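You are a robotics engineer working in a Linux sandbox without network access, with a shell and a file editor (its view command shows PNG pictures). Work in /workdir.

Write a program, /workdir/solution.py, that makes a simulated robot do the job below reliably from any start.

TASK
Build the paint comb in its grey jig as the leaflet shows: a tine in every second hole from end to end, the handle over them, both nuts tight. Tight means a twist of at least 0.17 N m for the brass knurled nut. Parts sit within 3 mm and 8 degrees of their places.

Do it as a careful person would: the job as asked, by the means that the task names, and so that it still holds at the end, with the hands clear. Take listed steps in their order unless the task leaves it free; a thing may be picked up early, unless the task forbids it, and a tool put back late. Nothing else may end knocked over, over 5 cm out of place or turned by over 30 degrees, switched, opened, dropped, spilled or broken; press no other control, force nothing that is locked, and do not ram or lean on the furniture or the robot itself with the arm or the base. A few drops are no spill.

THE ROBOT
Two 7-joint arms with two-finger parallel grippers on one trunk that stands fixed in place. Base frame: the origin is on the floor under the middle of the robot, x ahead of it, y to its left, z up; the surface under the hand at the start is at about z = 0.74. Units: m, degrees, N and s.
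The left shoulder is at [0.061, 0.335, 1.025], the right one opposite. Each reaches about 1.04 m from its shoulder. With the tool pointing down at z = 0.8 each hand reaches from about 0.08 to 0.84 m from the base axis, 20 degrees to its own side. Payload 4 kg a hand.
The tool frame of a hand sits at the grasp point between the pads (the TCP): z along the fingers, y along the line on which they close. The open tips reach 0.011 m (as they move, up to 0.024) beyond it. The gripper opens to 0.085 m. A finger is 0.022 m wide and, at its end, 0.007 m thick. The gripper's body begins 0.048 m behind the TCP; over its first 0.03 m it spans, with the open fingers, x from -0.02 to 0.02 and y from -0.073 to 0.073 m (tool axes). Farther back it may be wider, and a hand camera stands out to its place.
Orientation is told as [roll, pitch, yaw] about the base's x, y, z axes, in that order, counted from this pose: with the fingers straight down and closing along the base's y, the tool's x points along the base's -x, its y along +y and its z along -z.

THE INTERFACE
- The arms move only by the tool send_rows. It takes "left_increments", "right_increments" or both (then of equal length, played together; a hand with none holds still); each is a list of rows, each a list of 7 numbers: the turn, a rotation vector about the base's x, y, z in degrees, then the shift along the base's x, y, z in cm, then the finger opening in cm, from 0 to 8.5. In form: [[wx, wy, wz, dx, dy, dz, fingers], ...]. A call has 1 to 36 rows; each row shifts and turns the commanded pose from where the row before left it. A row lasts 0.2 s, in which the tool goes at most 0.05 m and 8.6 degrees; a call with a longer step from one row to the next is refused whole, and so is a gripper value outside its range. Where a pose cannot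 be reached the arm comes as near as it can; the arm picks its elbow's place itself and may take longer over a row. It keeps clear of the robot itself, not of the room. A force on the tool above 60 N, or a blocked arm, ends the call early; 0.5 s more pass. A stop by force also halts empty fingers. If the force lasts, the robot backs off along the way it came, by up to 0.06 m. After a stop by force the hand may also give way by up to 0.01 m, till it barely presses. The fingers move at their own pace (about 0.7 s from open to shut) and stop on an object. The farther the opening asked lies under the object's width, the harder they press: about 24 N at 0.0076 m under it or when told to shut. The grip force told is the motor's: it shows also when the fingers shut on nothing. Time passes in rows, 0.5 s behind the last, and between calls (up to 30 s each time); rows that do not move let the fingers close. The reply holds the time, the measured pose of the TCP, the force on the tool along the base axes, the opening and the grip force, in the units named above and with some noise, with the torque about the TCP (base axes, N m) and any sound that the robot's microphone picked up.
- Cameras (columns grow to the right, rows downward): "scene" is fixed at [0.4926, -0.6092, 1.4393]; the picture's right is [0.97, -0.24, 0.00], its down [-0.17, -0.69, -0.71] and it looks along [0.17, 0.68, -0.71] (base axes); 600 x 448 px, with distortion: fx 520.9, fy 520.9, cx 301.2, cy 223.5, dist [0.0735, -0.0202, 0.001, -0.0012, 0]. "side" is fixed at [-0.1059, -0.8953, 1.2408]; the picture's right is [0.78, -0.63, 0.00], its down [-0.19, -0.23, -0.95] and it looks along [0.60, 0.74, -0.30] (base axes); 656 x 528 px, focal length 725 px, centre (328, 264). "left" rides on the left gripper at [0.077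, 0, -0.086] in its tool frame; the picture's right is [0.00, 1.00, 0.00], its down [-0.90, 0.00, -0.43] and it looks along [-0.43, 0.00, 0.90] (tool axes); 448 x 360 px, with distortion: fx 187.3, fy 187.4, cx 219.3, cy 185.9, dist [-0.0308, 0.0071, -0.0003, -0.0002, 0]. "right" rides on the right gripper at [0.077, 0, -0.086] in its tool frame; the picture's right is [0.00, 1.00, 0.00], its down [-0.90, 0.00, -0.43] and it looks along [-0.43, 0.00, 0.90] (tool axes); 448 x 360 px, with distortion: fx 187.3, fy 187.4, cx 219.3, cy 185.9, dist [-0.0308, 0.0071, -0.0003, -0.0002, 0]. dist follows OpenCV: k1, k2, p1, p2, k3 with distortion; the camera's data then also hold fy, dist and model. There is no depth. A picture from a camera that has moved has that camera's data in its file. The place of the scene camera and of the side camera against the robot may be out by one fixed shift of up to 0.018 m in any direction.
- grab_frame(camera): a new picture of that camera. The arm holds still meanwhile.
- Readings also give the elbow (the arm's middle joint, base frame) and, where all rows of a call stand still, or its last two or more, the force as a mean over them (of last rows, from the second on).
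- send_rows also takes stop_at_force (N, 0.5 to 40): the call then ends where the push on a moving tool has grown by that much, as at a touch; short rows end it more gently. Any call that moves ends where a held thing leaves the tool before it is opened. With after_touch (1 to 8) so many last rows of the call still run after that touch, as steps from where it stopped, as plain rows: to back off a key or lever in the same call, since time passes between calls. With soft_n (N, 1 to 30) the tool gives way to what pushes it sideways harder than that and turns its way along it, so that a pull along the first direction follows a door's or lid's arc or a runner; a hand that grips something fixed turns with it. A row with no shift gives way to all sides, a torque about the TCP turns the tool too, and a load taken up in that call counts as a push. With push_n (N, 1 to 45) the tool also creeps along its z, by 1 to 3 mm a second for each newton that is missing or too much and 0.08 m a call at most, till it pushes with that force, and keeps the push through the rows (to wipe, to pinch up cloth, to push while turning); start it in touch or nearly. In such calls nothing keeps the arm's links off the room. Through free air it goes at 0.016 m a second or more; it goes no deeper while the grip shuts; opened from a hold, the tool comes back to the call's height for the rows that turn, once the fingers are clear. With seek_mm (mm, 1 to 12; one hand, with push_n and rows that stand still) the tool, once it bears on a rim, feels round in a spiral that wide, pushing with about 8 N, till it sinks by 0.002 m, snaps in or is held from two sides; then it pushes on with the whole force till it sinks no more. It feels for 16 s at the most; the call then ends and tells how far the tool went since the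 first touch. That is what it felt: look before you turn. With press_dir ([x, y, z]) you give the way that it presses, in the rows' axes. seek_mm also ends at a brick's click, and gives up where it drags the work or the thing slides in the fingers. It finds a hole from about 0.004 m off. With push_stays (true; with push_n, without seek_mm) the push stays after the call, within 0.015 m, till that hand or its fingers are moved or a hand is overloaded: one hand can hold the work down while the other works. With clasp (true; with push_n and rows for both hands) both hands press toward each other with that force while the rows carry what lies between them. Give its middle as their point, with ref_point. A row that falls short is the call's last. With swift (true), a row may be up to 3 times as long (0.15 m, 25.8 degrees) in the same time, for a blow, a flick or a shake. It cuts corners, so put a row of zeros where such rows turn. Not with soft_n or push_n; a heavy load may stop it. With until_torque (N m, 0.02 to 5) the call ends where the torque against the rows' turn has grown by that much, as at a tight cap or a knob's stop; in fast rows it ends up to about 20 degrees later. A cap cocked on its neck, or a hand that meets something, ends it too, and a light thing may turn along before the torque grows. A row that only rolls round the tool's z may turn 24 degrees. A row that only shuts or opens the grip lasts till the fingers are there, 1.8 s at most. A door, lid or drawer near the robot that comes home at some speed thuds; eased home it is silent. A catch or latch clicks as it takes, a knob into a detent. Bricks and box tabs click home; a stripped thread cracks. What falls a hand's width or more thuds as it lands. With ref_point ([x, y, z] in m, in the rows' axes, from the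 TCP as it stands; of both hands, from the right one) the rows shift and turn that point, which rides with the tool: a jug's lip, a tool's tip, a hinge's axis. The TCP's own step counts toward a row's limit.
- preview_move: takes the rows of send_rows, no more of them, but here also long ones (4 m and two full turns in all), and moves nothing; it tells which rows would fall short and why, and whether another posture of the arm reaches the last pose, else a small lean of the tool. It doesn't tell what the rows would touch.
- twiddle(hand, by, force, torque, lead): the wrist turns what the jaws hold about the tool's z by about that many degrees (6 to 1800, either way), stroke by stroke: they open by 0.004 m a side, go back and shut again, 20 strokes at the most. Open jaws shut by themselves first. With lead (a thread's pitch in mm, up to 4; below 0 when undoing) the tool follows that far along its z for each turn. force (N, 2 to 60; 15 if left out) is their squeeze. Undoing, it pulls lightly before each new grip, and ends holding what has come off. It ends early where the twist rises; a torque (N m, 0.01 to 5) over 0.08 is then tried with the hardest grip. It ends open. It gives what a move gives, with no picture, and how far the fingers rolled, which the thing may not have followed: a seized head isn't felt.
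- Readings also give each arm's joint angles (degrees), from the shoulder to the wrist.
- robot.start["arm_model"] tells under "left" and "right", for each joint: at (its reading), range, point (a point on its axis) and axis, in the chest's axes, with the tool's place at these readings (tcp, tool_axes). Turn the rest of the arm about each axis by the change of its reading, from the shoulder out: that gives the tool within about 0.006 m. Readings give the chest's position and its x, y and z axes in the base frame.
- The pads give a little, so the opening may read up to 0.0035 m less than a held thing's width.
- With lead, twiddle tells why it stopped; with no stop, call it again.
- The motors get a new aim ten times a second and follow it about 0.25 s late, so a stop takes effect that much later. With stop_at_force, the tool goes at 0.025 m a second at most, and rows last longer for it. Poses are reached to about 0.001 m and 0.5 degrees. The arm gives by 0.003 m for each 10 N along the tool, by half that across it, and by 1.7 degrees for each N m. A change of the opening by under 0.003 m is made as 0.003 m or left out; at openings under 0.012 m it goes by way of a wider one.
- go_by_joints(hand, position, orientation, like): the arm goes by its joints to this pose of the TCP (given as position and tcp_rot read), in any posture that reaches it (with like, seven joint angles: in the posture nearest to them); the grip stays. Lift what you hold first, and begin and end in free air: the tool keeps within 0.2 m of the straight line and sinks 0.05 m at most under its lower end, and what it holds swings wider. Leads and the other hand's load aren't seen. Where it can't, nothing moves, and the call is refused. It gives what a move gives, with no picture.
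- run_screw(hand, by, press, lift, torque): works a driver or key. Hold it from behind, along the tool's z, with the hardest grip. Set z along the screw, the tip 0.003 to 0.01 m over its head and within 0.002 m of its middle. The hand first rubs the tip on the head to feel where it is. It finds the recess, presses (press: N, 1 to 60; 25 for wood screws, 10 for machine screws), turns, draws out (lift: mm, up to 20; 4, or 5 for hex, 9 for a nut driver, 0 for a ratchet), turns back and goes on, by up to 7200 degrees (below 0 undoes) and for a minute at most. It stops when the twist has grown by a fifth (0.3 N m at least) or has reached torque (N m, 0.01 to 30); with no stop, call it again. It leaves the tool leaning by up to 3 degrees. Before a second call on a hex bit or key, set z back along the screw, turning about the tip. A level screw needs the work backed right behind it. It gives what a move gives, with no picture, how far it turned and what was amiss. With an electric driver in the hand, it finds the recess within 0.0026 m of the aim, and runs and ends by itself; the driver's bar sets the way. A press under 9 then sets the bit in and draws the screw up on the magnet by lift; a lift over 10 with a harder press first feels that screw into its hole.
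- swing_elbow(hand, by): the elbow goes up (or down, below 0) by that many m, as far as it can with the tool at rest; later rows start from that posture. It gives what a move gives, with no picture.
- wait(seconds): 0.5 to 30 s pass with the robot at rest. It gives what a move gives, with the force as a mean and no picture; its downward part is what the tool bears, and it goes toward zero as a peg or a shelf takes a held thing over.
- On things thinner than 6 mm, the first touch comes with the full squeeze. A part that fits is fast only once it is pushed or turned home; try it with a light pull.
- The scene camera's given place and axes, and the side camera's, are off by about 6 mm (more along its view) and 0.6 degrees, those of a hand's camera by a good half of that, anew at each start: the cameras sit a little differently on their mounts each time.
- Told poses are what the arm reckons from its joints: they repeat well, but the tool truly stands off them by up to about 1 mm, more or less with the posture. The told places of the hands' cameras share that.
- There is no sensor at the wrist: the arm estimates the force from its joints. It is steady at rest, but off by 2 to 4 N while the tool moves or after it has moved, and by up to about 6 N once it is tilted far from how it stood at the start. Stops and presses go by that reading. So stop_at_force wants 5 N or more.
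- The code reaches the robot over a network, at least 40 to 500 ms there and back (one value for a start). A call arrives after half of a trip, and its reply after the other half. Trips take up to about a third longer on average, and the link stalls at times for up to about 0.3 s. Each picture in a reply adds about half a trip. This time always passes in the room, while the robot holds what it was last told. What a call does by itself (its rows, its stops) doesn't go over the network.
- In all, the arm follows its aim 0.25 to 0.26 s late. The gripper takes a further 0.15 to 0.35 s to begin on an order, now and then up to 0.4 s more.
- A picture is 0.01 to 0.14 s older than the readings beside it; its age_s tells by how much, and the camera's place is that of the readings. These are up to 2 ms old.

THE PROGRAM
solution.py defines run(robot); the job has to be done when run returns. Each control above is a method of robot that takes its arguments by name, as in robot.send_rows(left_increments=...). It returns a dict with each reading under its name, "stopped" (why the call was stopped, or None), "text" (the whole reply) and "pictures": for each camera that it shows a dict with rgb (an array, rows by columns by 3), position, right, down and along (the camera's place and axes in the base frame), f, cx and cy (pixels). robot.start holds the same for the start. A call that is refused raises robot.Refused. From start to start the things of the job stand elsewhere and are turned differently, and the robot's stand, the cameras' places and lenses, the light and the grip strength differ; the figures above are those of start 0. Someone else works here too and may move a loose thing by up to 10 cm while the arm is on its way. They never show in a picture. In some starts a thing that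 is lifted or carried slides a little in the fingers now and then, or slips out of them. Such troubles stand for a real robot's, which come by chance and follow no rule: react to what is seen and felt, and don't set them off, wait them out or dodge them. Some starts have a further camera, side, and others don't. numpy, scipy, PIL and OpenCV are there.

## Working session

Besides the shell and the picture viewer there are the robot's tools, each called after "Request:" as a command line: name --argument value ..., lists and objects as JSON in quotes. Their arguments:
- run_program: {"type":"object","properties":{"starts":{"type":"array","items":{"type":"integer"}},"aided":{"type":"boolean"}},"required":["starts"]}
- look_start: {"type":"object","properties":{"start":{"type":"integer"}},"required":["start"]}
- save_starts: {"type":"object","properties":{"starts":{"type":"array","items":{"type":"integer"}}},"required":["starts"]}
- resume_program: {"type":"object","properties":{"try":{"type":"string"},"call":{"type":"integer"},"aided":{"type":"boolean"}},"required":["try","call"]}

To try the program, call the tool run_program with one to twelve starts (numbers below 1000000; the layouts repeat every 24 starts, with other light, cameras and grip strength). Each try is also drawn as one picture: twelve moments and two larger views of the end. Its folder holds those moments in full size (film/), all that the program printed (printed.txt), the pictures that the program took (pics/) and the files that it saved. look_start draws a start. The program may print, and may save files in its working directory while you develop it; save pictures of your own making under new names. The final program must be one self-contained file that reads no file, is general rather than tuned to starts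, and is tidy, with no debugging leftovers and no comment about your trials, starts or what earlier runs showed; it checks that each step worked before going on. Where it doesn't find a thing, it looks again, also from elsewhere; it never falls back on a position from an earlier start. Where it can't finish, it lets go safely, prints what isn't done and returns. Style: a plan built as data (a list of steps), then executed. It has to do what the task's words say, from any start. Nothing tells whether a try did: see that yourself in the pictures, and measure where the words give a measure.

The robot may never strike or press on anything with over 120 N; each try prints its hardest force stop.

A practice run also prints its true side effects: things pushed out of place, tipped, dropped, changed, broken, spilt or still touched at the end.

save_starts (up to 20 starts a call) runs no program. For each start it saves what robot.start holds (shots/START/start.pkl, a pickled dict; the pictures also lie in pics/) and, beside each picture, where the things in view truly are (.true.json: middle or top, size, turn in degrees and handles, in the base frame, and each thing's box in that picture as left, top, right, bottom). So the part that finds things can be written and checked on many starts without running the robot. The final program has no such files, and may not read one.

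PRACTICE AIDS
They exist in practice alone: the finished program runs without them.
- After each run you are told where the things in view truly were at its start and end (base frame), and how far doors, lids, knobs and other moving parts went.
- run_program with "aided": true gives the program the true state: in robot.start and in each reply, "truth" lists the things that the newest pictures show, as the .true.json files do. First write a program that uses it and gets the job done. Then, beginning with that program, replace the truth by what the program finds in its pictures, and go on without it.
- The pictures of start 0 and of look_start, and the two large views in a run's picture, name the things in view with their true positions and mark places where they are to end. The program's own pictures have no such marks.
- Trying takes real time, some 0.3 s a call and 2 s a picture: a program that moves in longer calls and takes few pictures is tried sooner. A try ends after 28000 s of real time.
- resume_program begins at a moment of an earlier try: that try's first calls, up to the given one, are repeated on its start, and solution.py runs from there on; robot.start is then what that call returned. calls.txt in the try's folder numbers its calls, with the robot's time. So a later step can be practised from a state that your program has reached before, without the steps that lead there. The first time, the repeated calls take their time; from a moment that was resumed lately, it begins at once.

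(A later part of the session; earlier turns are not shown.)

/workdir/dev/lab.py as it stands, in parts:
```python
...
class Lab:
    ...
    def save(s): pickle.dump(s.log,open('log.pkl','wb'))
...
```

```bash
cd /workdir && cat src/c_hand.py; sed -n 1,60p dev/dbg.py
```

```text
# ------------------------------------------------------------------ moving

class Setback(Exception):
    """Something went wrong that another attempt may put right."""


class Slip(Setback):
    def __init__(self, model, pose):
        super().__init__(f"the {model.name} slipped out of the fingers")
        self.model, self.pose = model, pose


class Hand:
    """One arm. Its aim is the commanded x, y, z, yaw, lean and roll, with the yaw not wrapped."""

    REACH = 0.718             # from the shoulder to the wrist
    WRIST = 0.3095            # from the wrist to the TCP
    POSTURE = [0, 30, 0, 90, 0, 70, 0]
    GRID = np.array([0.001, 0.001, 0.001, 0.5, 0.5, 0.5])

    def __init__(self, robot, side):
        self.robot, self.side, self.reading = robot, side, robot.start
        self.outwards = 1 if side == "left" else -1
        self.shoulder = np.array([0.061, 0.335 * self.outwards, 1.025])
        roll_axis = robot.start["arm_model"][side]["axis"][-1][2]
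        self.winding = -np.sign(roll_axis * self.read("joint angles")[-1])
        self.opening = 0.085
        self.mount = np.eye(4)
        self.load = self.held = None          # the model in the fingers, and its pose in the hand's frame
        self.width = 0.0                      # at which the fingers last stopped
        self.asked = []                       # steep poses, and whether the arm can take them up
        self.missed = []                      # poses short of which the arm has got stuck
        self.aim = np.zeros(6)
        self.resync()

    def read(self, name):
        return self.reading[f"{self.side}_{name}"]

    @property
    def pose(self):
        roll, pitch, yaw = self.read("tcp_rot")
        return frame(self.read("position"), yaw, -pitch, roll)

    @property
    def aimed(self):
        return frame(self.aim[:3], *self.aim[3:])

    @property
    def is_wound_up(self):
        """Whether the shoulder or the wrist has swung through to its other side, where the joints soon run out."""
        joints = self.read("joint angles")
        return min(joints[1], joints[5]) < 0 or max(abs(joints[0]), abs(joints[4])) > 95

    def look(self):
        picture = self.robot.grab_frame(camera=self.side)["pictures"][self.side]
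        return View(picture, self.pose, self.read("grip_width"), self.mount)

    def examine(self):
        """Measures whether the load has slid in the fingers. Returns the view, with the load left out."""
        view = self.look()
        if self.load:
            before = self.pose @ self.held
            freedom = leeway(0, 0.5, 4) if self.load.is_round else leeway(5, 0.7, 3, 0, 4, 0.7)
            pose, score = recheck(view, self.load, before, freedom)
            trace("held", self.load.name, brief(inverse(before) @ pose), round(score, 2), "abs", brief(inverse(self.pose) @ pose)) #DBG
            view.items.append((self.load, pose, "%.2f" % score)) #DBG
            seen = inverse(self.pose) @ pose
            if score > 0.35 and (pose[2, 3] < before[2, 3] - 0.002 or not self.load.is_round):
                self.held = seen
            elif score > 0.7:
                self.held = shift(y=(seen - self.held)[1, 3]) @ self.held
            view.hide(self.load.placed(self.pose @ self.held))
        return view

    # What the arm can do

    def free_yaw(self, position):
        """The yaw at which the wrist has as much room to roll one way as the other."""
        return bearing(position[:2] - self.shoulder[:2]) + 180 * self.winding

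    def twist(self, pose):
        return wrap(bearing(pose[:2, 0]) - self.free_yaw(pose[:3, 3]) + 10 * self.winding) - 10 * self.winding

    def shortfall(self, pose, spare=0.0):
        """The level shift that would bring a pose within reach, with so much to spare."""
        arm = pose[:3, 3] + self.WRIST * pose[:3, 2] - self.shoulder
        level = hypot(*arm[:2])
        excess = max(level + spare - max(self.REACH ** 2 - arm[2] ** 2, 0) ** 0.5, 0)
        return arm * (1, 1, 0) * -excess / level

    def is_cramped(self, pose):
        """Whether the wrist is too near the trunk or a shoulder, at a pose or as the hand backs off from it."""
        wrists = apply(pose, [(0, 0, self.WRIST), (0, 0, self.WRIST + 0.1)])
        own, other = (np.linalg.norm(wrists - self.shoulder * (1, side, 1), axis=1).min() for side in (1, -1))
        return wrists[:, 0].min() < 0.15 or own < 0.26 or other < 0.20

    def reaches(self, pose):
        return not self.shortfall(pose).any() and abs(self.twist(pose)) < 152 and not self.is_cramped(pose)

    def nearest(self, pose):
        return shift(*self.shortfall(pose)) @ pose

    def manages(self, pose):
        """Asks the robot whether the arm can go from here to a pose, unless it has asked about one much like it."""
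        for other, answer in self.asked:
            if apart(pose, other) < 0.03 and turn_between(pose, other) < (3 if answer else 12):
                return answer
        way = [self.nearest(frame(point[:3], *point[3:])) for point in np.linspace(self.aim, self.aim_for(pose), 17)]
        rows = [self.row(before, after) for before, after in zip(way, way[1:])]
        text = self.robot.preview_move(**{f"{self.side}_increments": rows})["text"]
        trace("preview", self.side, brief(pose), text[:230]) #DBG
        self.asked.append((pose, "fall short" not in text))
        return self.asked[-1][1]

    # Rows and calls

    def resync(self, slack=0.0):
        """Takes over those parts of the measured pose that are off by more than slack steps of the grid.

        Returns the largest of these errors.
        """
        error = np.r_[self.pose[:3, 3], angles(self.pose)] - self.aim
        error[3] = wrap(error[3])
        if abs(error[3]) > 20:              # a turn was cut short, perhaps by more than half a round
            error[3] = self.aim_for(self.pose)[3] - self.aim[3]
        steps = np.round(error / self.GRID) * (abs(error / self.GRID) > slack)
        self.aim = self.aim + steps * self.GRID
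        return abs(steps).max()

    def aim_for(self, pose):
        aim = np.r_[pose[:3, 3], self.free_yaw(pose[:3, 3]) + self.twist(pose), angles(pose)[1:]]
        return np.round(aim / self.GRID) * self.GRID

    def row(self, before, after, share=1.0):
        turn = Rotation.from_matrix(after[:3, :3] @ before[:3, :3].T).as_rotvec(degrees=True)
        return (share * np.r_[turn, 100 * (after - before)[:3, 3]]).tolist() + [100 * float(self.opening)]

    def rows_to(self, pose, pace=0.04, keep_in_reach=False):
        goal = self.aim_for(pose)
        change = goal - self.aim
        distance = np.linalg.norm(change[:3])
        only_rolls = distance < 0.0018 and not goal[4:].any() and not self.aim[4:].any()
        most_turn = 20 if only_rolls else 8.4
        count = int(np.ceil(max(distance / pace, np.linalg.norm(change[3:]) / most_turn) - 1e-6))
        way = [frame(point[:3], *point[3:]) for point in np.linspace(self.aim, goal, count + 1)]
        if keep_in_reach:
            way[1:-1] = [self.nearest(point) for point in way[1:-1]]
        rows = []
        for before, after in zip(way, way[1:]):
            parts = 1 + int(max(turn_between(before, after) / (most_turn + 0.1),
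                                np.linalg.norm((after - before)[:3, 3]) / 0.049))
            rows += [self.row(before, after, 1 / parts)] * parts
        self.aim = goal
        return rows

    def still(self, count=1):
        return [[0.0] * 6 + [100 * float(self.opening)]] * count

    def send(self, rows, **options):
        """Plays rows. Returns whether they were stopped."""
        for first in range(0, len(rows), 36):
            self.reading = self.robot.send_rows(**{f"{self.side}_increments": rows[first:first + 36]}, **options)
            trace_call(self, len(rows[first:first + 36]), options) #DBG
            stopped = self.reading["stopped"]
            if stopped:
                self.resync()
            empty = self.read("grip_width") < (self.width + self.opening) / 2 or "left the" in (stopped or "")
            if self.load and empty:
                model, self.load = self.load, None
                raise Slip(model, self.pose @ self.held)
            if stopped:
                return True
        return False

    def run(self, rows):
        if self.send(rows):
            raise Setback(f"the {self.side} arm was stopped: {self.reading['stopped']}")

    # Motions

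    def move(self, pose, pace=0.04):
        """A straight move through free air that comes to rest on the pose."""
        for _ in range(3):
            self.run(self.rows_to(pose, pace) + self.still(2))
            error = self.resync(np.array([0.75, 0.75, 1.5, 1.5, 1.3, 1.3]))
            if not error:
                return
        if error > 3:
            self.give_up(pose)

    def give_up(self, pose):
        self.missed.append(pose)
        raise Setback(f"the {self.side} arm fell short")

    def hang(self, pose):
        """How far the gripper and its load reach under the TCP."""
        solids = self.load.placed(pose @ self.held) if self.load else []
        return pose[2, 3] - min([underside(pose, self.opening)] + [lowest([solid]) for solid in solids])

    def travel(self, pose, opening=None, over=0.90):
        """Goes to a pose, or as near as it reaches, with the gripper and its load passing over a height.

        Returns whether the arm came about as near as it was expected to.
        """
        way = [self.aimed, pose, pose]
        if apart(self.aimed, pose) > 0.02 or turn_between(self.aimed, pose) > 20:
            if not self.load and underside(self.aimed, self.opening) < TABLE + POCKET_FLOOR:
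                self.back_off(0.06)         # the fingers may be under something
            cruise = over + max(self.hang(self.aimed), self.hang(pose))
            way[:2] = [raised(end, max(cruise - end[2, 3], 0)) for end in (self.aimed, pose)]
        rows = []
        for point in way:
            rows += self.rows_to(self.nearest(point), keep_in_reach=True)
            self.opening = self.opening if opening is None else opening
        self.run(rows + self.still(2))
        return self.resync(2.0) < 20

    def feel(self, pose, pace=0.002, force=6):
        """Moves down to a pose unless something is in the way. Returns the height left."""
        for _ in range(4):
            before = self.pose[2, 3]
            stopped = self.send(self.rows_to(pose, pace), stop_at_force=force)
            if not stopped or before - self.pose[2, 3] < 0.001:
                break
        return self.pose[2, 3] - pose[2, 3]

    def rise(self, height, pace=0.015):
        self.run(self.rows_to(raised(self.aimed, height), pace))

    def back_off(self, distance):
        self.run(self.rows_to(self.nearest(self.aimed @ shift(z=distance)), 0.015))

    def shut_on(self, grip):
        """Shuts the fingers. Returns whether they stopped at the grip's width."""
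        self.opening = max(grip.width - 0.010, 0.0)
        self.run(self.still())
        self.width = self.read("grip_width")
        return -0.003 < self.width - grip.width < 0.005

    def release(self, play=0.008):
        self.load = None
        self.opening = min(self.width + play, 0.085)
        self.run(self.still())

    def lookouts(self):
        """Poses from which the camera overlooks the table."""
        for x, y in ((0.59, 0.36), (0.56, 0.10), (0.56, 0.62), (0.42, 0.25)) if self.side == "left" else \
                ((0.58, -0.15), (0.54, 0.08), (0.58, -0.36), (0.42, -0.10)):
            position = np.array([x, y, 1.05])
            yield frame(position, self.free_yaw(position) - 155 * self.winding)

    def circle(self, around, stations):
        """Views of a place. A station is the wrist's twist, how far the TCP is ahead, its height and its lean."""
        if self.twist(self.aimed) * self.winding > 0:
            stations = stations[::-1]
        views = []
        for twist, ahead, height, lean in stations:
            place = frame((*around[:2, 3], height), self.free_yaw(around[:3, 3]) + twist * self.winding)
            self.travel(place @ frame((ahead, 0, 0), lean=lean), None if self.load else 0.085, 0.87)
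            views.append(self.look())
        return views

    def park(self):
        """Takes the hand away from the table, and the arm back into its usual posture."""
        position = np.array([0.41, 0.48 * self.outwards, 1.02])
        pose = frame(position, self.free_yaw(position) + np.clip(self.twist(self.pose), -120, 120))
        if apart(self.pose, pose) > 0.01:
            self.travel(pose)
        if apart(self.pose, pose) > 0.05:   # the arm is caught near the trunk, so it first moves away from that
            self.travel(shift(0.15, 0.05 * self.outwards, 0.02) @ self.aimed)
            self.travel(pose)
        if self.is_wound_up or self.missed or apart(self.pose, pose) > 0.05:
            self.asked, self.missed = [(goal, False) for goal in self.missed], []
            with suppress(self.robot.Refused):
                self.reading = self.robot.go_by_joints(hand=self.side, position=position.tolist(), like=self.POSTURE,
                                                       orientation=[0, 0, float(angles(pose)[0])])
                trace("unwound", self.side, self.read("joint angles"), self.reading["text"][:200]) #DBG
                self.aim = self.aim_for(pose)
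        if apart(self.pose, pose) > 0.05:
            raise Setback(f"the {self.side} arm did not get out of the way")




# ---- development wrapper
import pickle, base64, traceback, time as _time
_DBG=open('debug.txt','w'); _LOG=[]; _CK={}; _S={'t':0,'calls':0,'step':''}
_MODELS={m.name:m for m in globals().values() if isinstance(m,Model)}
def brief(T): return '(%.1f %.1f %.1f|%.1f %.1f %.1f)'%(*(T[:3,3]*1e3),*angles(T))
def trace(*a): print('%6.1f #%d'%(_S['t'],_S['calls']),*[str(x).replace("'",'').replace('np.float64','') for x in a],file=_DBG,flush=True)
def trace_call(h,n,o):
    r=h.reading; extra=[l[:150] for l in r['text'].split('\n') if not l.startswith(('left','right','chest','t:'))]
    now=np.r_[h.pose[:3,3],angles(h.pose)]; e=now-h.aim; e[3]=wrap(e[3]); e[:3]*=1e3
    trace('  ',h.side[0],n,brief(h.pose),'e[%s]'%' '.join('%.1f'%x for x in e),'F',r.get(h.side+'_mean force',h.read('ft_force')),'Tz',h.read('torque')[2],'w',h.read('grip_width'),h.read('grasp_force'),'j7',h.read('joint angles')[6],'WOUND %s'%h.read('joint angles') if h.is_wound_up else '',o.get('stop_at_force',''),extra or '')
def remember_view(picture,hand_pose,opening,mount):
    p=dict(picture); p['rgb']=cv2.imencode('.png',np.ascontiguousarray(p['rgb']))[1]
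    items=[]; _LOG.append(dict(t=_S['t'],call=_S['calls'],step=_S['step'],picture=p,hand_pose=hand_pose,opening=opening,mount=mount,items=items,truth=_S.get('truth')))
    trace('   view',len(_LOG)-1); return items
class _Pk(pickle.Pickler):
    def persistent_id(s,o): return ('m',o.name) if isinstance(o,Model) else None
class _Un(pickle.Unpickler):
    def persistent_load(s,p): return _MODELS[p[1]]
def _state(job):
    import io; f=io.BytesIO()
    _Pk(f).dump(dict(job={k:v for k,v in vars(job).items() if k not in('robot','hands','hand')},hand=job.hand and job.hand.side,hands={s:{k:v for k,v in vars(h).items() if k not in('robot','reading')}|{'reading':{k:v for k,v in h.reading.items() if k not in('pictures','truth')}} for s,h in job.hands.items()}))
    return f.getvalue()
def checkpoint(job,number,name):
    if RESUME and number<RESUME[0]: return False
    if number>=STOP_AT: return False
    if RESUME and number==RESUME[0]:
        import io; st=_Un(io.BytesIO(base64.b64decode(RESUME[2]))).load(); vars(job).update(st['job']); job.hand=job.hands.get(st['hand']); _S['calls']=RESUME[1]
        for s,h in job.hands.items(): vars(h).update(st['hands'][s])
    _S['step']=name; _CK[number]=(number,_S['calls'],base64.b64encode(_state(job)).decode()); trace('STEP',number,name)
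    return True
class _Robot:
    def __init__(s,r): s._r=r; s.start=r.start; s.Refused=r.Refused
    def __getattr__(s,k):
        def call(**kw):
            _S['calls']+=1; r=getattr(s._r,k)(**kw); _S['t']=r.get('t',_S['t']); _S['truth']=r.get('truth',_S.get('truth')); return r
        return call
_run=run
def run(robot):
    try: _run(_Robot(robot))
    except Exception: trace(traceback.format_exc()); raise
    finally:
        for e in _LOG: e['items']=[(m.name,*r) for m,*r in e['items']]
        pickle.dump(_LOG,open('log.pkl','wb')); pickle.dump(_CK,open('ckpt.pkl','wb'))
_LAYOUTS={0: [0.628, 0.05, 0.578, 0.228], 1: [0.678, 0.15, 0.661, 0.422], 2: [0.678, 0.15, 0.68, 0.403], 3: [0.624, 0.044, 0.611, 0.322], 4: [0.728, 0.1, 0.736, 0.282], 5: [0.668, 0.065, 0.632, 0.348], 6: [0.629, 0.077, 0.612, 0.292], 7: [0.728, 0.1, 0.73, 0.299], 8: [0.684, 0.16, 0.671, 0.466], 9: [0.678, 0.25, 0.65, 0.486], 10: [0.677, 0.07, 0.615, 0.375], 11: [0.678, 0.1, 0.678, 0.377], 12: [0.628, 0.1, 0.578, 0.334], 13: [0.628, 0.05, 0.567, 0.324], 14: [0.678, 0.15, 0.679, 0.423], 15: [0.678, 0.15, 0.675, 0.554], 16: [0.628, 0.15, 0.568, 0.411], 17: [0.628, 0.25, 0.563, 0.54], 18: [0.678, 0.05, 0.625, 0.311], 19: [0.628, 0.2, 0.594, 0.397], 20: [0.678, 0.2, 0.685, 0.404], 21: [0.628, 0.15, 0.647, 0.327], 22: [0.674, 0.17, 0.676, 0.446], 23: [0.728, 0.15, 0.684, 0.381]}
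def layout_id(robot):
    T=robot.start['truth']; T=T['things'] if isinstance(T,dict) else T
    j=[t for t in T if 'jig' in t['name']][0]['centre'][:2]+[t for t in T if 'drilled' in t['name']][0]['centre'][:2]
    return min(_LAYOUTS,key=lambda s:np.abs(np.array(_LAYOUTS[s])-j).sum())
def show_truth(job,*names):
    T=job.robot.grab_frame(camera='scene').get('truth') or []
    trace('TRUTH',[(t['name'].split()[-1],t['centre'],t['yaw'],t['tilt']) for t in T if t['name'].split()[-1] in names and 'board' not in t['name']])
```

```bash
cd /workdir && for s in 2160 2175; do echo == $s; awk '$2>=220 && $2<=450' runs/074_start$s/calls.txt | awk '{printf "%s:%s:%s ", $1,$2,substr($4,1,4)}'; echo; ls runs/074_start$s/pics | grep png | tr '\n' ' '; echo; done
```

```text
== 2160
111:220.5:send 112:222.4:send 113:225.5:send 114:225.9:grab 115:227.6:send 116:230.1:send 117:232.6:send 118:233.6:send 119:235.1:send 120:236.6:send 121:238.1:send 122:238.4:grab 123:241.9:send 124:242.3:grab 125:244.0:send 126:246.7:send 127:247.1:grab 128:248.5:send 129:250.0:send 130:251.7:send 131:253.6:send 132:257.1:send 133:257.5:grab 134:259.3:send 135:261.8:send 136:264.2:send 137:265.3:send 138:267.1:send 139:268.4:send 140:269.8:send 141:270.2:grab 142:274.6:send 143:278.7:send 144:279.0:grab 145:282.7:send 146:283.1:grab 147:286.7:send 148:287.1:grab 149:290.8:send 150:291.2:grab 151:296.4:send 152:296.8:grab 153:298.7:send 154:300.2:send 155:302.9:send 156:303.2:grab 157:305.1:send 158:306.7:send 159:311.2:send 160:311.6:grab 161:313.7:send 162:314.0:grab 163:315.9:send 164:316.3:grab 165:318.0:send 166:320.5:send 167:322.6:send 168:324.7:send 169:326.6:send 170:327.7:send 171:329.1:send 172:330.4:send 173:334.1:send 174:334.5:grab 175:338.9:send 176:339.2:grab 177:345.1:send 178:345.5:grab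 179:350.4:send 180:353.9:send 181:354.3:grab 182:356.2:send 183:358.9:send 184:359.3:grab 185:361.0:send 186:362.5:send 187:366.5:send 188:366.9:grab 189:368.7:send 190:370.2:send 191:373.5:send 192:375.3:send 193:376.8:send 194:378.0:send 195:379.5:send 196:379.9:grab 197:382.6:send 198:383.0:grab 199:388.9:send 200:389.3:grab 201:394.1:send 202:398.8:send 203:399.2:grab 204:402.9:send 205:403.3:grab 206:404.8:send 207:406.3:send 208:408.2:send 209:413.1:send 210:418.6:send 211:419.0:grab 212:420.5:send 213:422.0:send 214:428.5:send 215:433.8:send 216:434.1:grab 217:435.8:send 218:437.3:send 219:442.8:send 220:448.1:send 221:448.4:grab 222:450.0:send 
000_left.png 000_right.png 000_scene.png 000_side.png 004_right.png 006_right.png 009_right.png 011_right.png 014_right.png 018_left.png 021_left.png 023_left.png 026_left.png 028_left.png 031_left.png 034_left.png 036_left.png 041_left.png 047_left.png 049_left.png 061_left.png 063_left.png 066_left.png 070_right.png 074_right.png 080_right.png 089_right.png 092_right.png 095_right.png 100_right.png 110_right.png 113_right.png 116_right.png 121_right.png 130_right.png 132_right.png 135_right.png 140_right.png 149_right.png 151_right.png 155_right.png 161_right.png 170_right.png 174_left.png 176_left.png 178_left.png 180_left.png 183_left.png 187_left.png 191_left.png 194_left.png 196_left.png 207_left.png 209_left.png 211_left.png 215_right.png 218_right.png 222_right.png 231_right.png 233_right.png 235_right.png 239_left.png 241_left.png 248_left.png 253_left.png 259_left.png 264_left.png 270_left.png 275_left.png 281_left.png 286_left.png 295_left.png 303_left.png 316_left.png 318_left.png 320_left.png 323_right.png 328_right.png 332_right.png 345_right.png 347_right.png 350_right.png 352_right.png 354_right.png 360_right.png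 366_right.png 371_right.png 376_right.png 382_right.png 387_right.png 393_right.png 398_right.png 411_right.png 413_right.png 415_right.png 
== 2175
138:221.1:send 139:223.2:send 140:225.4:send 141:226.2:send 142:227.3:send 143:228.3:send 144:229.5:send 145:229.6:grab 146:233.3:send 147:233.3:grab 148:234.6:send 149:237.0:send 150:237.0:grab 151:238.5:send 152:239.7:send 153:243.4:send 154:243.5:grab 155:245.1:send 156:245.1:grab 157:246.6:send 158:246.7:grab 159:247.9:send 160:249.1:send 161:251.3:send 162:253.0:send 163:254.7:send 164:256.4:send 165:257.1:send 166:258.8:send 167:259.8:send 168:263.2:send 169:263.2:grab 170:267.5:send 171:267.5:grab 172:273.0:send 173:273.0:grab 174:276.2:send 175:276.3:grab 176:277.7:send 177:278.9:send 178:281.3:send 179:281.3:grab 180:282.6:send 181:283.8:send 182:287.8:send 183:287.9:grab 184:289.2:send 185:290.4:send 186:292.4:send 187:293.2:send 188:294.3:send 189:295.3:send 190:296.5:send 191:296.6:grab 192:299.1:send 193:299.1:grab 194:304.6:send 195:304.6:grab 196:306.2:send 197:306.3:grab 198:309.6:send 199:309.7:grab 200:310.7:send 201:311.9:send 202:313.1:send 203:317.9:send 204:323.4:send 205:323.4:grab 206:324.6:send 207:325.8:send 208:327.1:send 209:328.5:send 210:329.7:send 211:329.7:grab 212:333.0:send 213:333.1:grab 214:334.1:send 215:335.3:send 216:336.5:send 217:337.6:send 218:339.0:send 219:340.2:send 220:340.2:grab 221:343.6:send 222:343.6:grab 223:344.7:send 224:345.8:send 225:347.4:send 226:348.8:send 227:350.0:send 228:350.1:grab 229:353.4:send 230:353.5:grab 231:354.5:send 232:355.7:send 233:356.9:send 234:358.2:send 235:359.4:send 236:359.5:grab 237:362.8:send 238:362.8:grab 239:363.9:send 240:365.1:send 241:366.6:send 242:368.0:send 243:369.2:send 244:369.2:grab 245:372.5:send 246:372.7:grab 247:373.8:send 248:374.9:send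 249:376.1:send 250:377.5:send 251:378.7:send 252:378.7:grab 253:382.0:send 254:382.1:grab 255:383.1:send 256:384.3:send 257:385.7:send 258:387.0:send 259:388.2:send 260:388.3:grab 261:391.6:send 262:391.6:grab 263:392.7:send 264:394.1:send 265:395.2:send 266:396.6:send 267:397.6:send 268:397.7:grab 269:401.0:send 270:401.0:grab 271:402.1:send 272:403.5:send 273:404.6:send 274:406.0:send 275:407.2:send 276:407.2:grab 277:410.5:send 278:410.8:grab 279:411.9:send 280:413.2:send 281:414.4:send 282:415.9:send 283:416.9:send 284:417.0:grab 285:420.3:send 286:420.4:grab 287:421.4:send 288:422.9:send 289:424.1:send 290:425.5:send 291:426.7:send 292:426.8:grab 293:430.1:send 294:430.1:grab 295:431.2:send 296:432.5:send 297:433.9:send 298:435.3:send 299:436.5:send 300:436.6:grab 301:439.9:send 302:439.9:grab 303:441.0:send 304:442.3:send 305:443.7:send 306:445.2:send 307:446.2:send 308:446.3:grab 309:449.6:send 310:449.7:grab 
000_left.png 000_right.png 000_scene.png 000_side.png 003_right.png 006_right.png 009_right.png 011_right.png 014_right.png 018_left.png 020_left.png 023_left.png 026_left.png 028_left.png 031_left.png 033_left.png 036_left.png 038_left.png 042_left.png 047_left.png 050_left.png 061_left.png 063_left.png 066_left.png 068_left.png 072_left.png 078_left.png 088_left.png 091_left.png 094_left.png 099_left.png 108_left.png 111_left.png 114_left.png 119_left.png 128_left.png 132_right.png 136_right.png 141_right.png 153_right.png 157_left.png 160_left.png 164_left.png 173_left.png 175_left.png 179_left.png 183_left.png 185_left.png 187_left.png 199_left.png 202_left.png 204_left.png 206_left.png 210_left.png 215_left.png 223_left.png 226_left.png 228_left.png 230_left.png 232_left.png 239_left.png 245_left.png 247_left.png 255_left.png 257_left.png 263_left.png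 266_left.png 272_left.png 274_left.png 280_left.png 283_left.png 289_left.png 291_left.png 297_left.png 299_left.png 306_left.png 308_left.png 314_left.png 316_left.png 323_left.png 325_left.png 331_left.png 333_left.png 340_left.png 342_left.png 348_left.png 350_left.png 356_left.png 358_left.png 365_left.png 367_left.png 373_left.png 375_left.png 382_left.png 384_left.png 390_left.png 392_left.png 398_left.png 400_left.png 
```

```bash
cd /workdir && cat > tmp/mont.py <<'E'
import sys
from PIL import Image, ImageDraw
run,cols=sys.argv[1],int(sys.argv[2]); n=sys.argv[3:]
im=Image.new('RGB',(448*cols,360*((len(n)+cols-1)//cols)))
for i,k in enumerate(n):
    p=Image.open(f'/workdir/runs/{run}/pics/{k}.png').convert('RGB').resize((448,360)); ImageDraw.Draw(p).text((4,4),k,fill=(255,255,0)); im.paste(p,(448*(i%cols),360*(i//cols)))
im.save('/workdir/tmp/m_%s.png'%run[-4:])
E
python tmp/mont.py 074_start2160 3 161_right 170_right 191_left 194_left 196_left 207_left 211_left 231_right 235_right
python tmp/mont.py 074_start2175 3 215_left 223_left 226_left 228_left 230_left 232_left 239_left 245_left 247_left
```

```text
(no output)
```

View /workdir/tmp/m_2160.png

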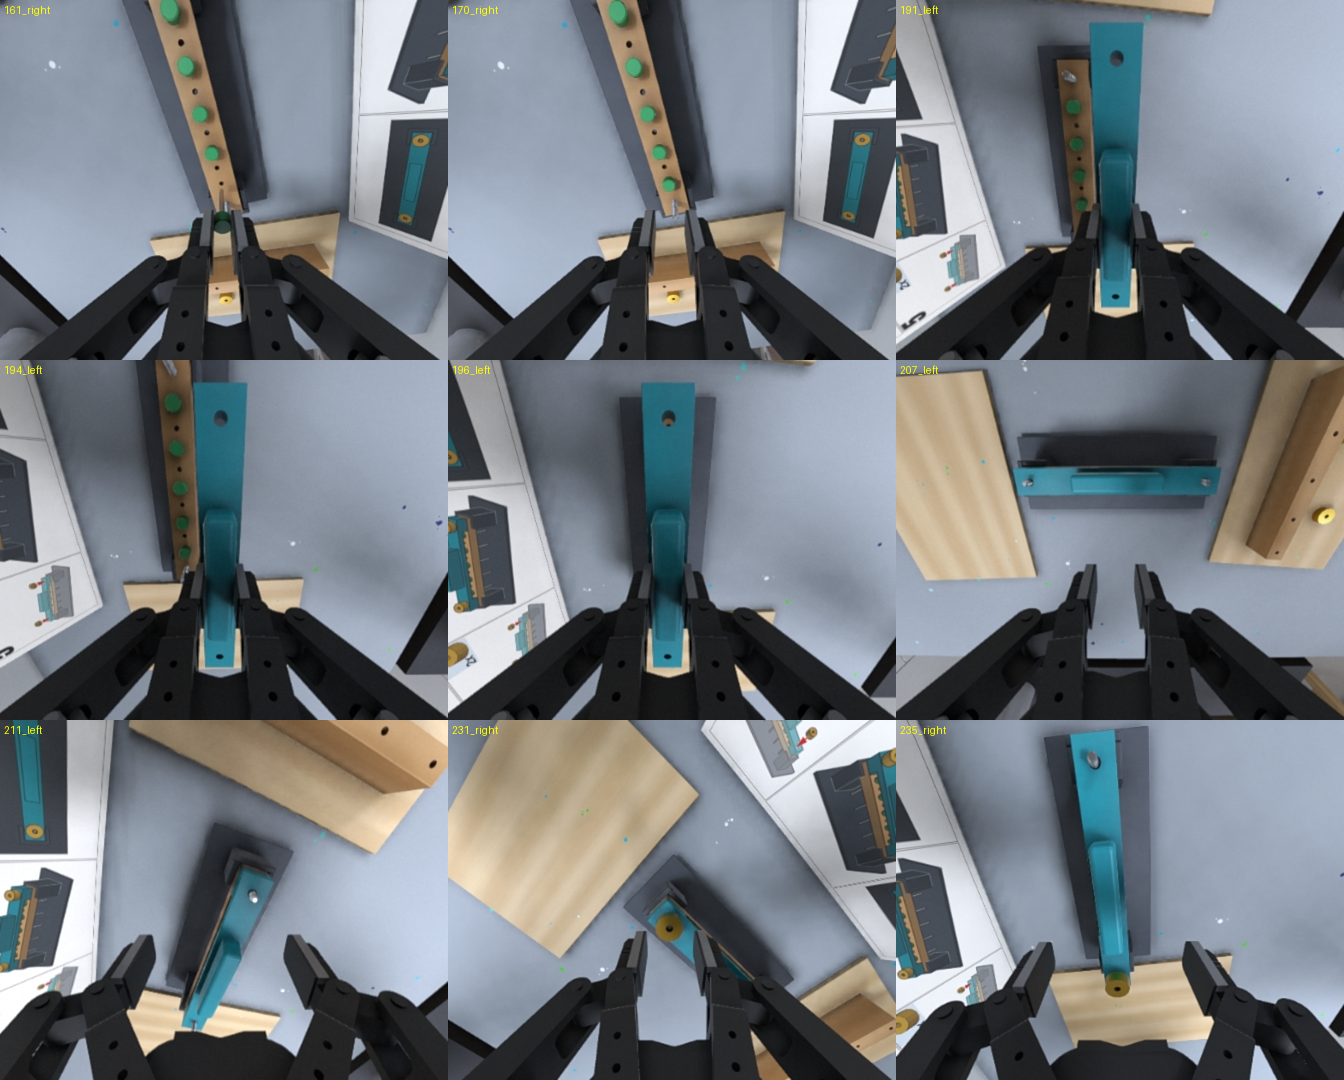

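View /workdir/tmp/m_2175.png

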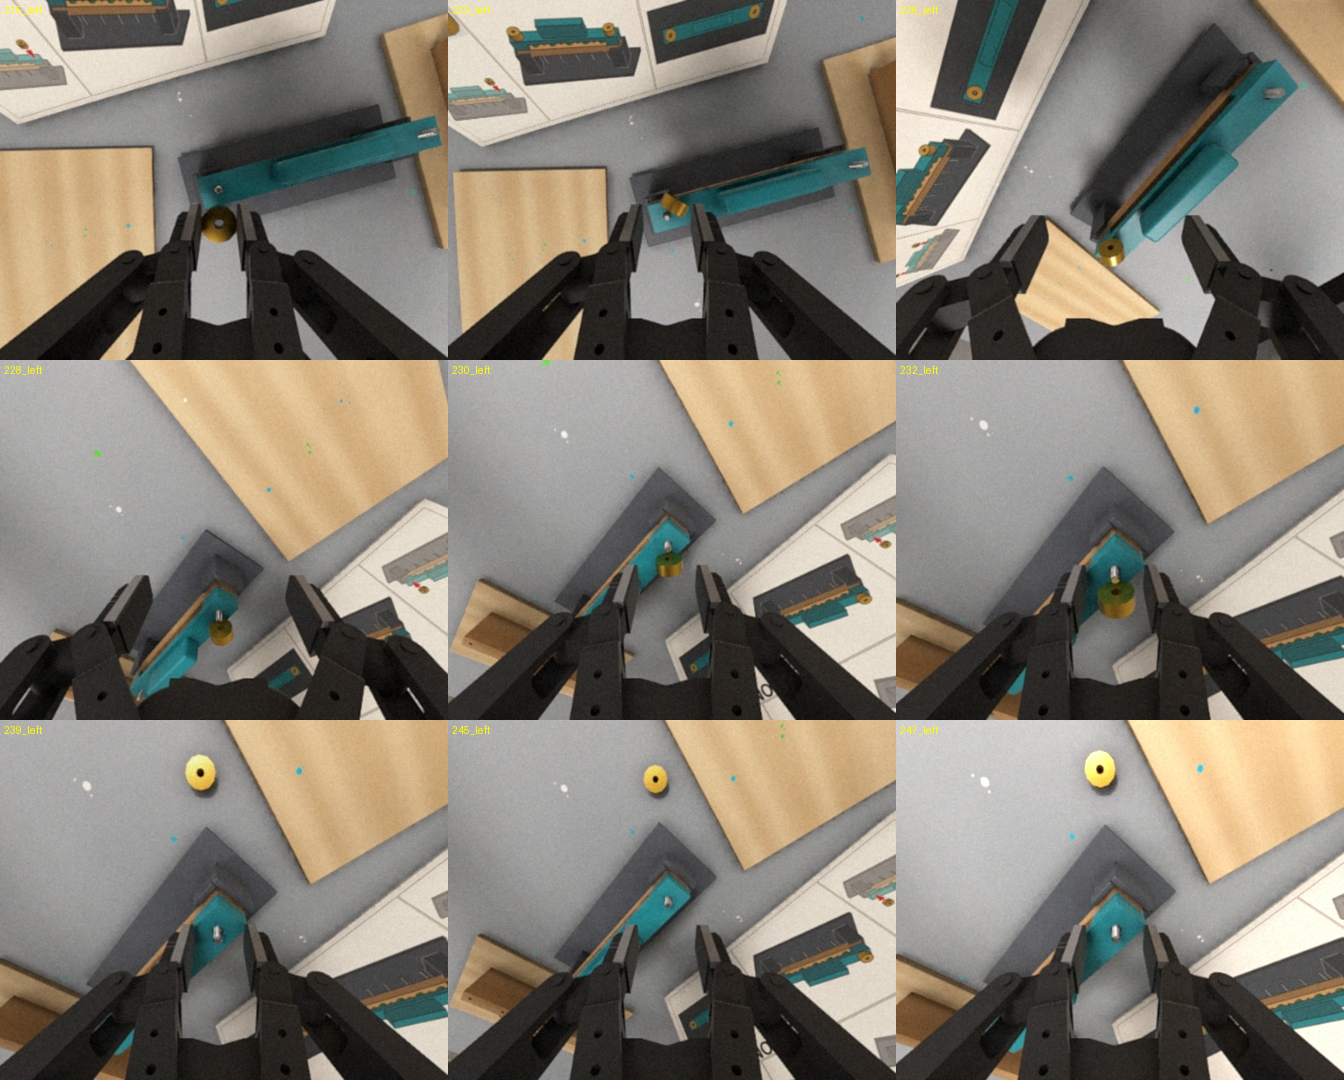

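```bash
cd /workdir && sed -n 225,503p src/b_vis.py
```

```text
        marks, _, merit = profiles(view, model, guess, reach)
        slopes.append(gradient(lambda step: marks.misses(guess @ nudge(step)), freedom, np.zeros(6)))
        merits.append(merit * (marks.worth @ (0.6, 0.4))[:, None] / len(sights))
    slopes, merits = np.vstack(slopes).astype(np.float32), np.vstack(merits)
    scatter = np.random.default_rng(0).normal(size=(2400, slopes.shape[1])).astype(np.float32)
    best, rows = 0 * scatter[:1], np.arange(len(slopes))
    for scale in (1, 0.3, 0.1, 0.04):
        blur = np.clip(0.4 * scale * np.linalg.norm(slopes, axis=1).mean(), 1, 6)
        trials = np.vstack([best, np.resize(best, scatter.shape) + scale * scatter])
        columns = np.clip(2 * (trials @ slopes.T + reach) + 0.5, 0, 4 * reach).astype(np.intp)
        scores = ndimage.gaussian_filter1d(merits, blur)[rows, columns].sum(1) * np.hypot(1, blur / 2)
        best = trials[np.argsort(0.01 * (trials ** 2).sum(1) - scores)[:int(60 * scale) + 4]]
    step = np.zeros(6)
    step[freedom > 0] = best[0] * freedom[freedom > 0]
    return step


def polish(sights, guess, freedom, step, finder, reaches):
    """Draws a step from a guess onto marks. Returns the step and how well it agrees, from 0 to 1."""
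    for reach in reaches:
        found = [finder(view, model, guess @ nudge(step), reach) for view, model in sights]
        step = solve(lambda trial: np.hstack([marks.misses(guess @ nudge(trial)) / marks.spread for marks in found]),
                     freedom, step)
    return step, np.mean([marks.agreement(guess @ nudge(step)) for marks in found])


def fit(sights, guess, freedom):
    """Fits a thing by its silhouette and then, more finely, by its holes. Returns its pose and a score up to 1."""
    sights = [(view.of(model), model) for view, model in sights
              if view.shows(view.project(apply(guess, filling(model)))).mean() > 0.1]
    if not sights:
        return guess, 0.0
    step, score = polish(sights, guess, freedom, consensus(sights, guess, freedom), edge_marks, (2, 1.5))
    pose = guess @ nudge(step)
    drilled = [(view, model) for view, model in sights if model.holes]
    if drilled and score > 0.2:
        step, agreement = polish(drilled, pose, freedom / 4, np.zeros(6), hole_marks, (3, 2))
        if agreement > 0.6:
            return pose @ nudge(step), score + 0.3 * (1 - score)
    return pose, score


def refit(view, model, guess, freedom):
    return fit([(view, model)], guess, freedom)


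def recheck(view, model, pose, freedom):
    """Fits a thing again, however it lies, with a freedom that is counted from the level."""
    level = frame(pose[:3, 3], angles(pose)[0])
    lie = inverse(level) @ pose
    found, score = refit(view, model.moved(lie), level, freedom)
    return found @ lie, score


def candidates(view, model, level, around, radius):
    """Level poses, best first, where the model's plan covers a patch of its own colour."""
    length, width, height = model.plan
    cell = 0.003 if length > 0.1 else 0.0015
    count = fft.next_fast_len(int((2 * radius + length + 0.03) / cell))
    axis = (np.arange(count) - count // 2) * cell
    x, y = np.meshgrid(axis, axis)
    pixels = view.project(np.dstack([x + around[0], y + around[1], np.full(x.shape, level + height)]))
    evidence = (view.sample(view.tints[model.tint], pixels) - 0.4) * view.shows(pixels)
    spectrum = fft.rfft2(evidence.astype(np.float32))
    best, yaws = np.full(x.shape, -1.0), np.zeros(x.shape)
    for yaw in np.arange(0, 180, 4) if length > width else [0]:
        c, s = np.cos(np.radians(yaw)), np.sin(np.radians(yaw))
        outside = (np.maximum(abs(c * x + s * y) - length / 2, abs(c * y - s * x) - width / 2)
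                   if length > width else np.hypot(x, y) - width / 2)
        inner, band = outside < 0, (outside > 0.003) & (outside < 0.003 + min(0.012, width / 2))
        kernel = fft.ifftshift(inner / inner.sum() - band / band.sum()).astype(np.float32)
        score = fft.irfft2(spectrum * fft.rfft2(kernel), x.shape)
        yaws[score > best] = yaw
        best = np.maximum(best, score)
    best[np.hypot(x, y) > radius] = -1
    poses = []
    while len(poses) < model.count + 2 and best.max() > 0.25:
        k = np.unravel_index(best.argmax(), best.shape)
        poses.append(frame((x[k] + around[0], y[k] + around[1], level), yaws[k]))
        best[np.hypot(x - x[k], y - y[k]) < max(0.015, length / 3)] = -1
    return poses


def distinct(model, fits):
    """Of poses with their scores, the good ones that are not the same thing again, the surest first."""
    poses = []
    for pose, score in sorted(fits, key=lambda entry: -entry[1]):
        if score > model.least_score and all(apart(pose, other) > model.plan[1] * 0.7 for other in poses):
            poses.append(pose)
    return poses[:model.count]


def find(view, model, around, radius):
    """The poses of the upright things of this kind that one view shows within a radius of a pose."""
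    fits = [refit(view, model, guess, model.freedom)
            for guess in candidates(view, model, model.levels[0], around[:2, 3], radius)]
    trace("find", model.name, [(brief(p), round(q, 2)) for p, q in fits if q > 0.3]) #DBG
    view.items += [(model, p, "%.2f" % q) for p, q in fits] #DBG
    return distinct(model, fits)


def rod_evidence(views, starts, ends, radius):
    """How much each of these lines looks like a thin steel rod, from 0 to 1."""
    points = starts[:, None] + np.linspace(0.1, 0.95, 12)[:, None] * (ends - starts)[:, None]
    total, count = 0.0, 5.0
    for view in views:
        pixels = view.project(points)
        along = pixels[:, -1] - pixels[:, 0]
        length = np.linalg.norm(along, axis=1, keepdims=True) + 1e-6
        half = view.focal[0] * radius / np.maximum(apply(view.to_camera, points)[..., 2:], 0.05)
        across = half * (-1, -0.45, 0, 0.45, 1) + (-1.8, 0, 0, 0, 1.8)
        lines = pixels[:, :, None] + across[..., None] * (along[:, ::-1] * (1, -1) / length)[:, None, None]
        shades = view.sample(view.rgb, lines) @ np.float32([(1 / 3, 1), (1 / 3, 0), (1 / 3, -1)])
        inner, outer = shades[:, :, 1:-1], shades[:, :, (0, -1)]
        brighter, darker = inner.max(2) - outer.max(2), outer.min(2) - inner.min(2)
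        excess = np.maximum(brighter[..., 0], 0) + np.maximum(darker, 0).sum(2)
        shown = view.shows(pixels) & (length > 5 * half[:, 0])
        total = total + (ramp(excess / (outer[..., 0].mean(2) + 20), 0.02, 0.25) * shown).sum(1)
        count = count + shown.sum(1)
    return total / count


def carve(views, model, around, radius, solids):
    """Lumps of the model's colour that the views agree on, each as its middle and its longest direction."""
    cell = 0.003 if model.is_round else 0.005
    axis = np.arange(-radius, radius, cell)
    grid = np.stack(np.meshgrid(axis + around[0, 3], axis + around[1, 3], np.arange(TABLE + 0.003, 0.89, cell)), -1)
    votes = 0
    for view in views:
        tinted = ramp(view.tints[model.tint], 0.2, 0.6)
        verdicts = tinted * view.open - 0.7 * (1 - tinted) * view.without(solids).open
        votes = votes + view.sample(verdicts, view.project(grid))
    labels, _ = ndimage.label(votes > 1.2)
    lumps = []
    for number, part in enumerate(ndimage.find_objects(labels), 1):
        inside = labels[part] == number
        points, weights = grid[part][inside], (votes[part][inside] - 1) ** 2
        if 0.02 < len(points) * cell ** 3 / np.prod(np.ptp(np.vstack(model.solids), axis=0)) < 12:
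            lumps.append((weights.sum(), np.average(points, 0, weights), longest_direction(points, weights)))
    return [lump[1:] for lump in sorted(lumps, key=lambda lump: -lump[0])[:model.count + 3]]


def with_coverage(score, views, model, pose):
    """Blends the score of a round thing's edges with how well its colour fills its silhouettes and ends there."""
    inside, outside = [], []
    for view in views:
        points, directions = outline(view, model, pose)
        centre = view.project(apply(pose, model.middle))
        spokes = view.project(apply(pose, points)) - centre
        for values, pixels in ((inside, centre + np.multiply.outer((0.35, 0.55, 0.75), spokes)),
                               (outside, centre + 1.3 * spokes + 1.5 * directions)):
            values.extend(view.sample(view.tints[model.tint], pixels)[view.shows(pixels)])
    return 0.5 * score + 0.65 * (sum(inside) / (len(inside) + 40) - sum(outside) / (len(outside) + 13))


def is_board(view, model, pose):
    """Whether a view shows mostly a board where a thing is said to be."""
    pixels = view.project(apply(pose, filling(model)))
    return view.sample(view.tints["board"] - 0.45, pixels)[view.shows(pixels)].sum() > 0


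def fit_upright(views, model, middle):
    """Fits a round thing that stands upright about there; it is set on its level if that is near."""
    sights = [(view, model) for view in views]
    pose, score = fit(sights, frame(middle - model.middle), leeway(3, 3, 4))
    level = min(model.levels, key=lambda level: abs(level - pose[2, 3]))
    if abs(level - pose[2, 3]) < 0.003:
        return fit(sights, raised(pose, level - pose[2, 3]), leeway(2, 2, 0))
    return pose, score


def fit_tine(views, middle):
    """Fits a tine by its head and, unless it hangs in a hole, by its shaft."""
    def shaft(yaws, leans):
        poses = np.array([frame(middle, yaw, lean) for yaw in yaws for lean in leans])
        axes = poses[:, :3, 2]
        evidence = rod_evidence(views, middle - axes * 0.008, middle - axes * (SHAFT + 0.004), 0.002)
        evidence *= middle[2] - axes[:, 2] * (SHAFT + TINE.middle[2]) > TABLE - 0.004
        best = (evidence * (1 - 0.5 * ramp(-axes[:, 2], 0, 0.4))).argmax()   # a tip seldom points up
        return poses[best] @ shift(*-TINE.middle), evidence[best]

    upright, score = fit_upright(views, TINE, middle)
    middle = apply(upright, TINE.middle)
    pose, evidence = shaft(range(0, 360, 4), range(0, 181, 4))
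    if middle[2] > TINE.levels[0] and (evidence < 0.5 or tilt(pose) < 15):
        return upright, score
    for spread in (6, 3):
        pose, score = fit([(view, TINE) for view in views], pose, leeway(2, 2, 2))
        middle = apply(pose, TINE.middle)
        steps = np.linspace(-spread, spread, 13)
        pose, evidence = shaft(bearing(-pose[:3, 2]) + steps, tilt(pose) + 2 * steps)
    trace("shaft", brief(pose), round(tilt(pose), 1), round(middle[2] * 1000, 1), round(score, 2), round(evidence, 2)) #DBG
    level = min((TABLE, BOARD), key=lambda level: abs(level + LYING_HEIGHT - middle[2]))
    if abs(level + LYING_HEIGHT - middle[2]) < 0.003:
        lean = LYING_TILT if abs(tilt(pose) - LYING_TILT) < (20 if on_clear_table(pose) else 7) else tilt(pose)
        pose = frame((*middle[:2], level + LYING_HEIGHT), bearing(-pose[:3, 2]), lean) @ shift(*-TINE.middle)
    return pose, np.sqrt(score * ramp(evidence, 0.1, 0.5))


def fit_nut(views, middle):
    """Fits a nut that lies flat or else stands on its rim or leans."""
    pose, score = fit_upright(views, NUT, middle)
    if score > 0.7:
        return pose, score
    guesses = [frame(middle, yaw, lean) @ shift(*-NUT.middle) for lean in (30, 80) for yaw in range(0, 360, 45)]
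    other, agreement = max((fit([(view, NUT) for view in views], guess, leeway(3, 3, 3, 12, 12)) for guess in guesses),
                           key=lambda entry: entry[1])
    return (other, agreement - 0.1) if agreement - 0.1 > score else (pose, score)


def fit_long(views, model, middle, direction):
    """Fits a long thing, trying each way in which it may be rolled about its length."""
    sights = [(view, model) for view in views]
    fits = []
    for roll in (0, 90, -90, 30, -30, 60, -60, 120, -120, 150, -150, 180):
        guess = frame(middle, bearing(direction), degrees(asin(direction[2])), roll) @ shift(*-model.middle * 0.8)
        pose, score = fit(sights, guess, leeway(15, 5, 5, 10 if roll else 0, 3, 2))
        if score > 0.2:
            pose, score = fit(sights, pose, leeway(6, 2, 2, 5 if roll else 0, 1, 1))
        if model.rods:
            ends = np.array([apply(pose, [(x, 0, z) for z in heights]) for x, _, heights in model.rods])
            score *= 0.6 + 0.4 * ramp(rod_evidence(views, ends[:, 0], ends[:, 1], 0.003).mean(), 0.1, 0.6)
        fits.append((pose, score if roll else score + 0.1 * score))
        if fits[0][1] > 0.85:
            break
    return max(fits, key=lambda entry: entry[1])


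def locate(views, model, around, radius, known):
    """Poses and scores of things of this kind, however they lie, that several views show among known things."""
    solids = [solid for other, pose in known for solid in other.placed(pose)]
    alike = [apply(pose, solid) for other, pose in known if other.tint == model.tint for solid in other.solids]
    views = [view.without(alike).of(model) for view in views]
    fits = []
    for middle, direction in carve(views, model, around, radius, solids):
        clear = [view.without(solids, above=middle[2] + 0.015) for view in views]
        if model.is_round:
            pose, score = (fit_tine if model is TINE else fit_nut)(clear, middle)
            fits.append((pose, with_coverage(score, clear, model, pose)))
        else:
            fits.append(fit_long(clear, model, middle, direction))
    if not model.is_round:
        clear = [view.without(solids, above=apply(around, model.middle)[2] + 0.015) for view in views]
        fits.append(fit([(view, model) for view in clear], around, leeway(4, 3, 3, 0, 1, 1)))
    trace("locate", model.name, [(brief(p), round(q, 2)) for p, q in fits]) #DBG
    for view in views: view.items += [(model, p, "%.2f" % q) for p, q in fits] #DBG
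    return fits


def board_points(views, around):
    """Points just under the top of the boards, as far as the views show these round a pose."""
    xs, ys = (0.004 * (round(middle / 0.004) + np.arange(-40, 41)) for middle in around[:2, 3])
    grid = box(xs, ys, (BOARD - 0.002,)).reshape(len(xs), len(ys), 3)
    votes = sum(view.sample((view.tints["board"] - 0.4) * view.open, view.project(grid)) for view in views)
    return grid[ndimage.binary_dilation(votes > 1)]


def adjust_mount(things, freedom, points, sightings):
    """Finds how a camera truly sits on its hand from things that it saw from several sides.

    A sighting is a view, a thing's number and the pixels of these points of it.
    Returns the mount, the things as they were found and the typical miss in pixels.
    """
    def placed(step):
        return [thing @ nudge(part) for thing, part in zip(things, step[6:].reshape(-1, 6))]

    def misses(step):
        poses = placed(step)
        for view in {view for view, _, _ in sightings}:
            view.remount(nudge(step[:6]))
        return np.ravel([view.project(apply(poses[k], points)) - pixels for view, k, pixels in sightings])

    freedom = np.r_[leeway(3, 3, 6, 0.4, 0.4, 0.4), np.tile(freedom, len(things))]
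    step = np.zeros(len(freedom))
    for _ in range(4):
        step = solve(lambda trial: misses(trial) / 0.3, freedom, step)
    return nudge(step[:6]), placed(step), float(np.percentile(abs(misses(step)), 80))
```

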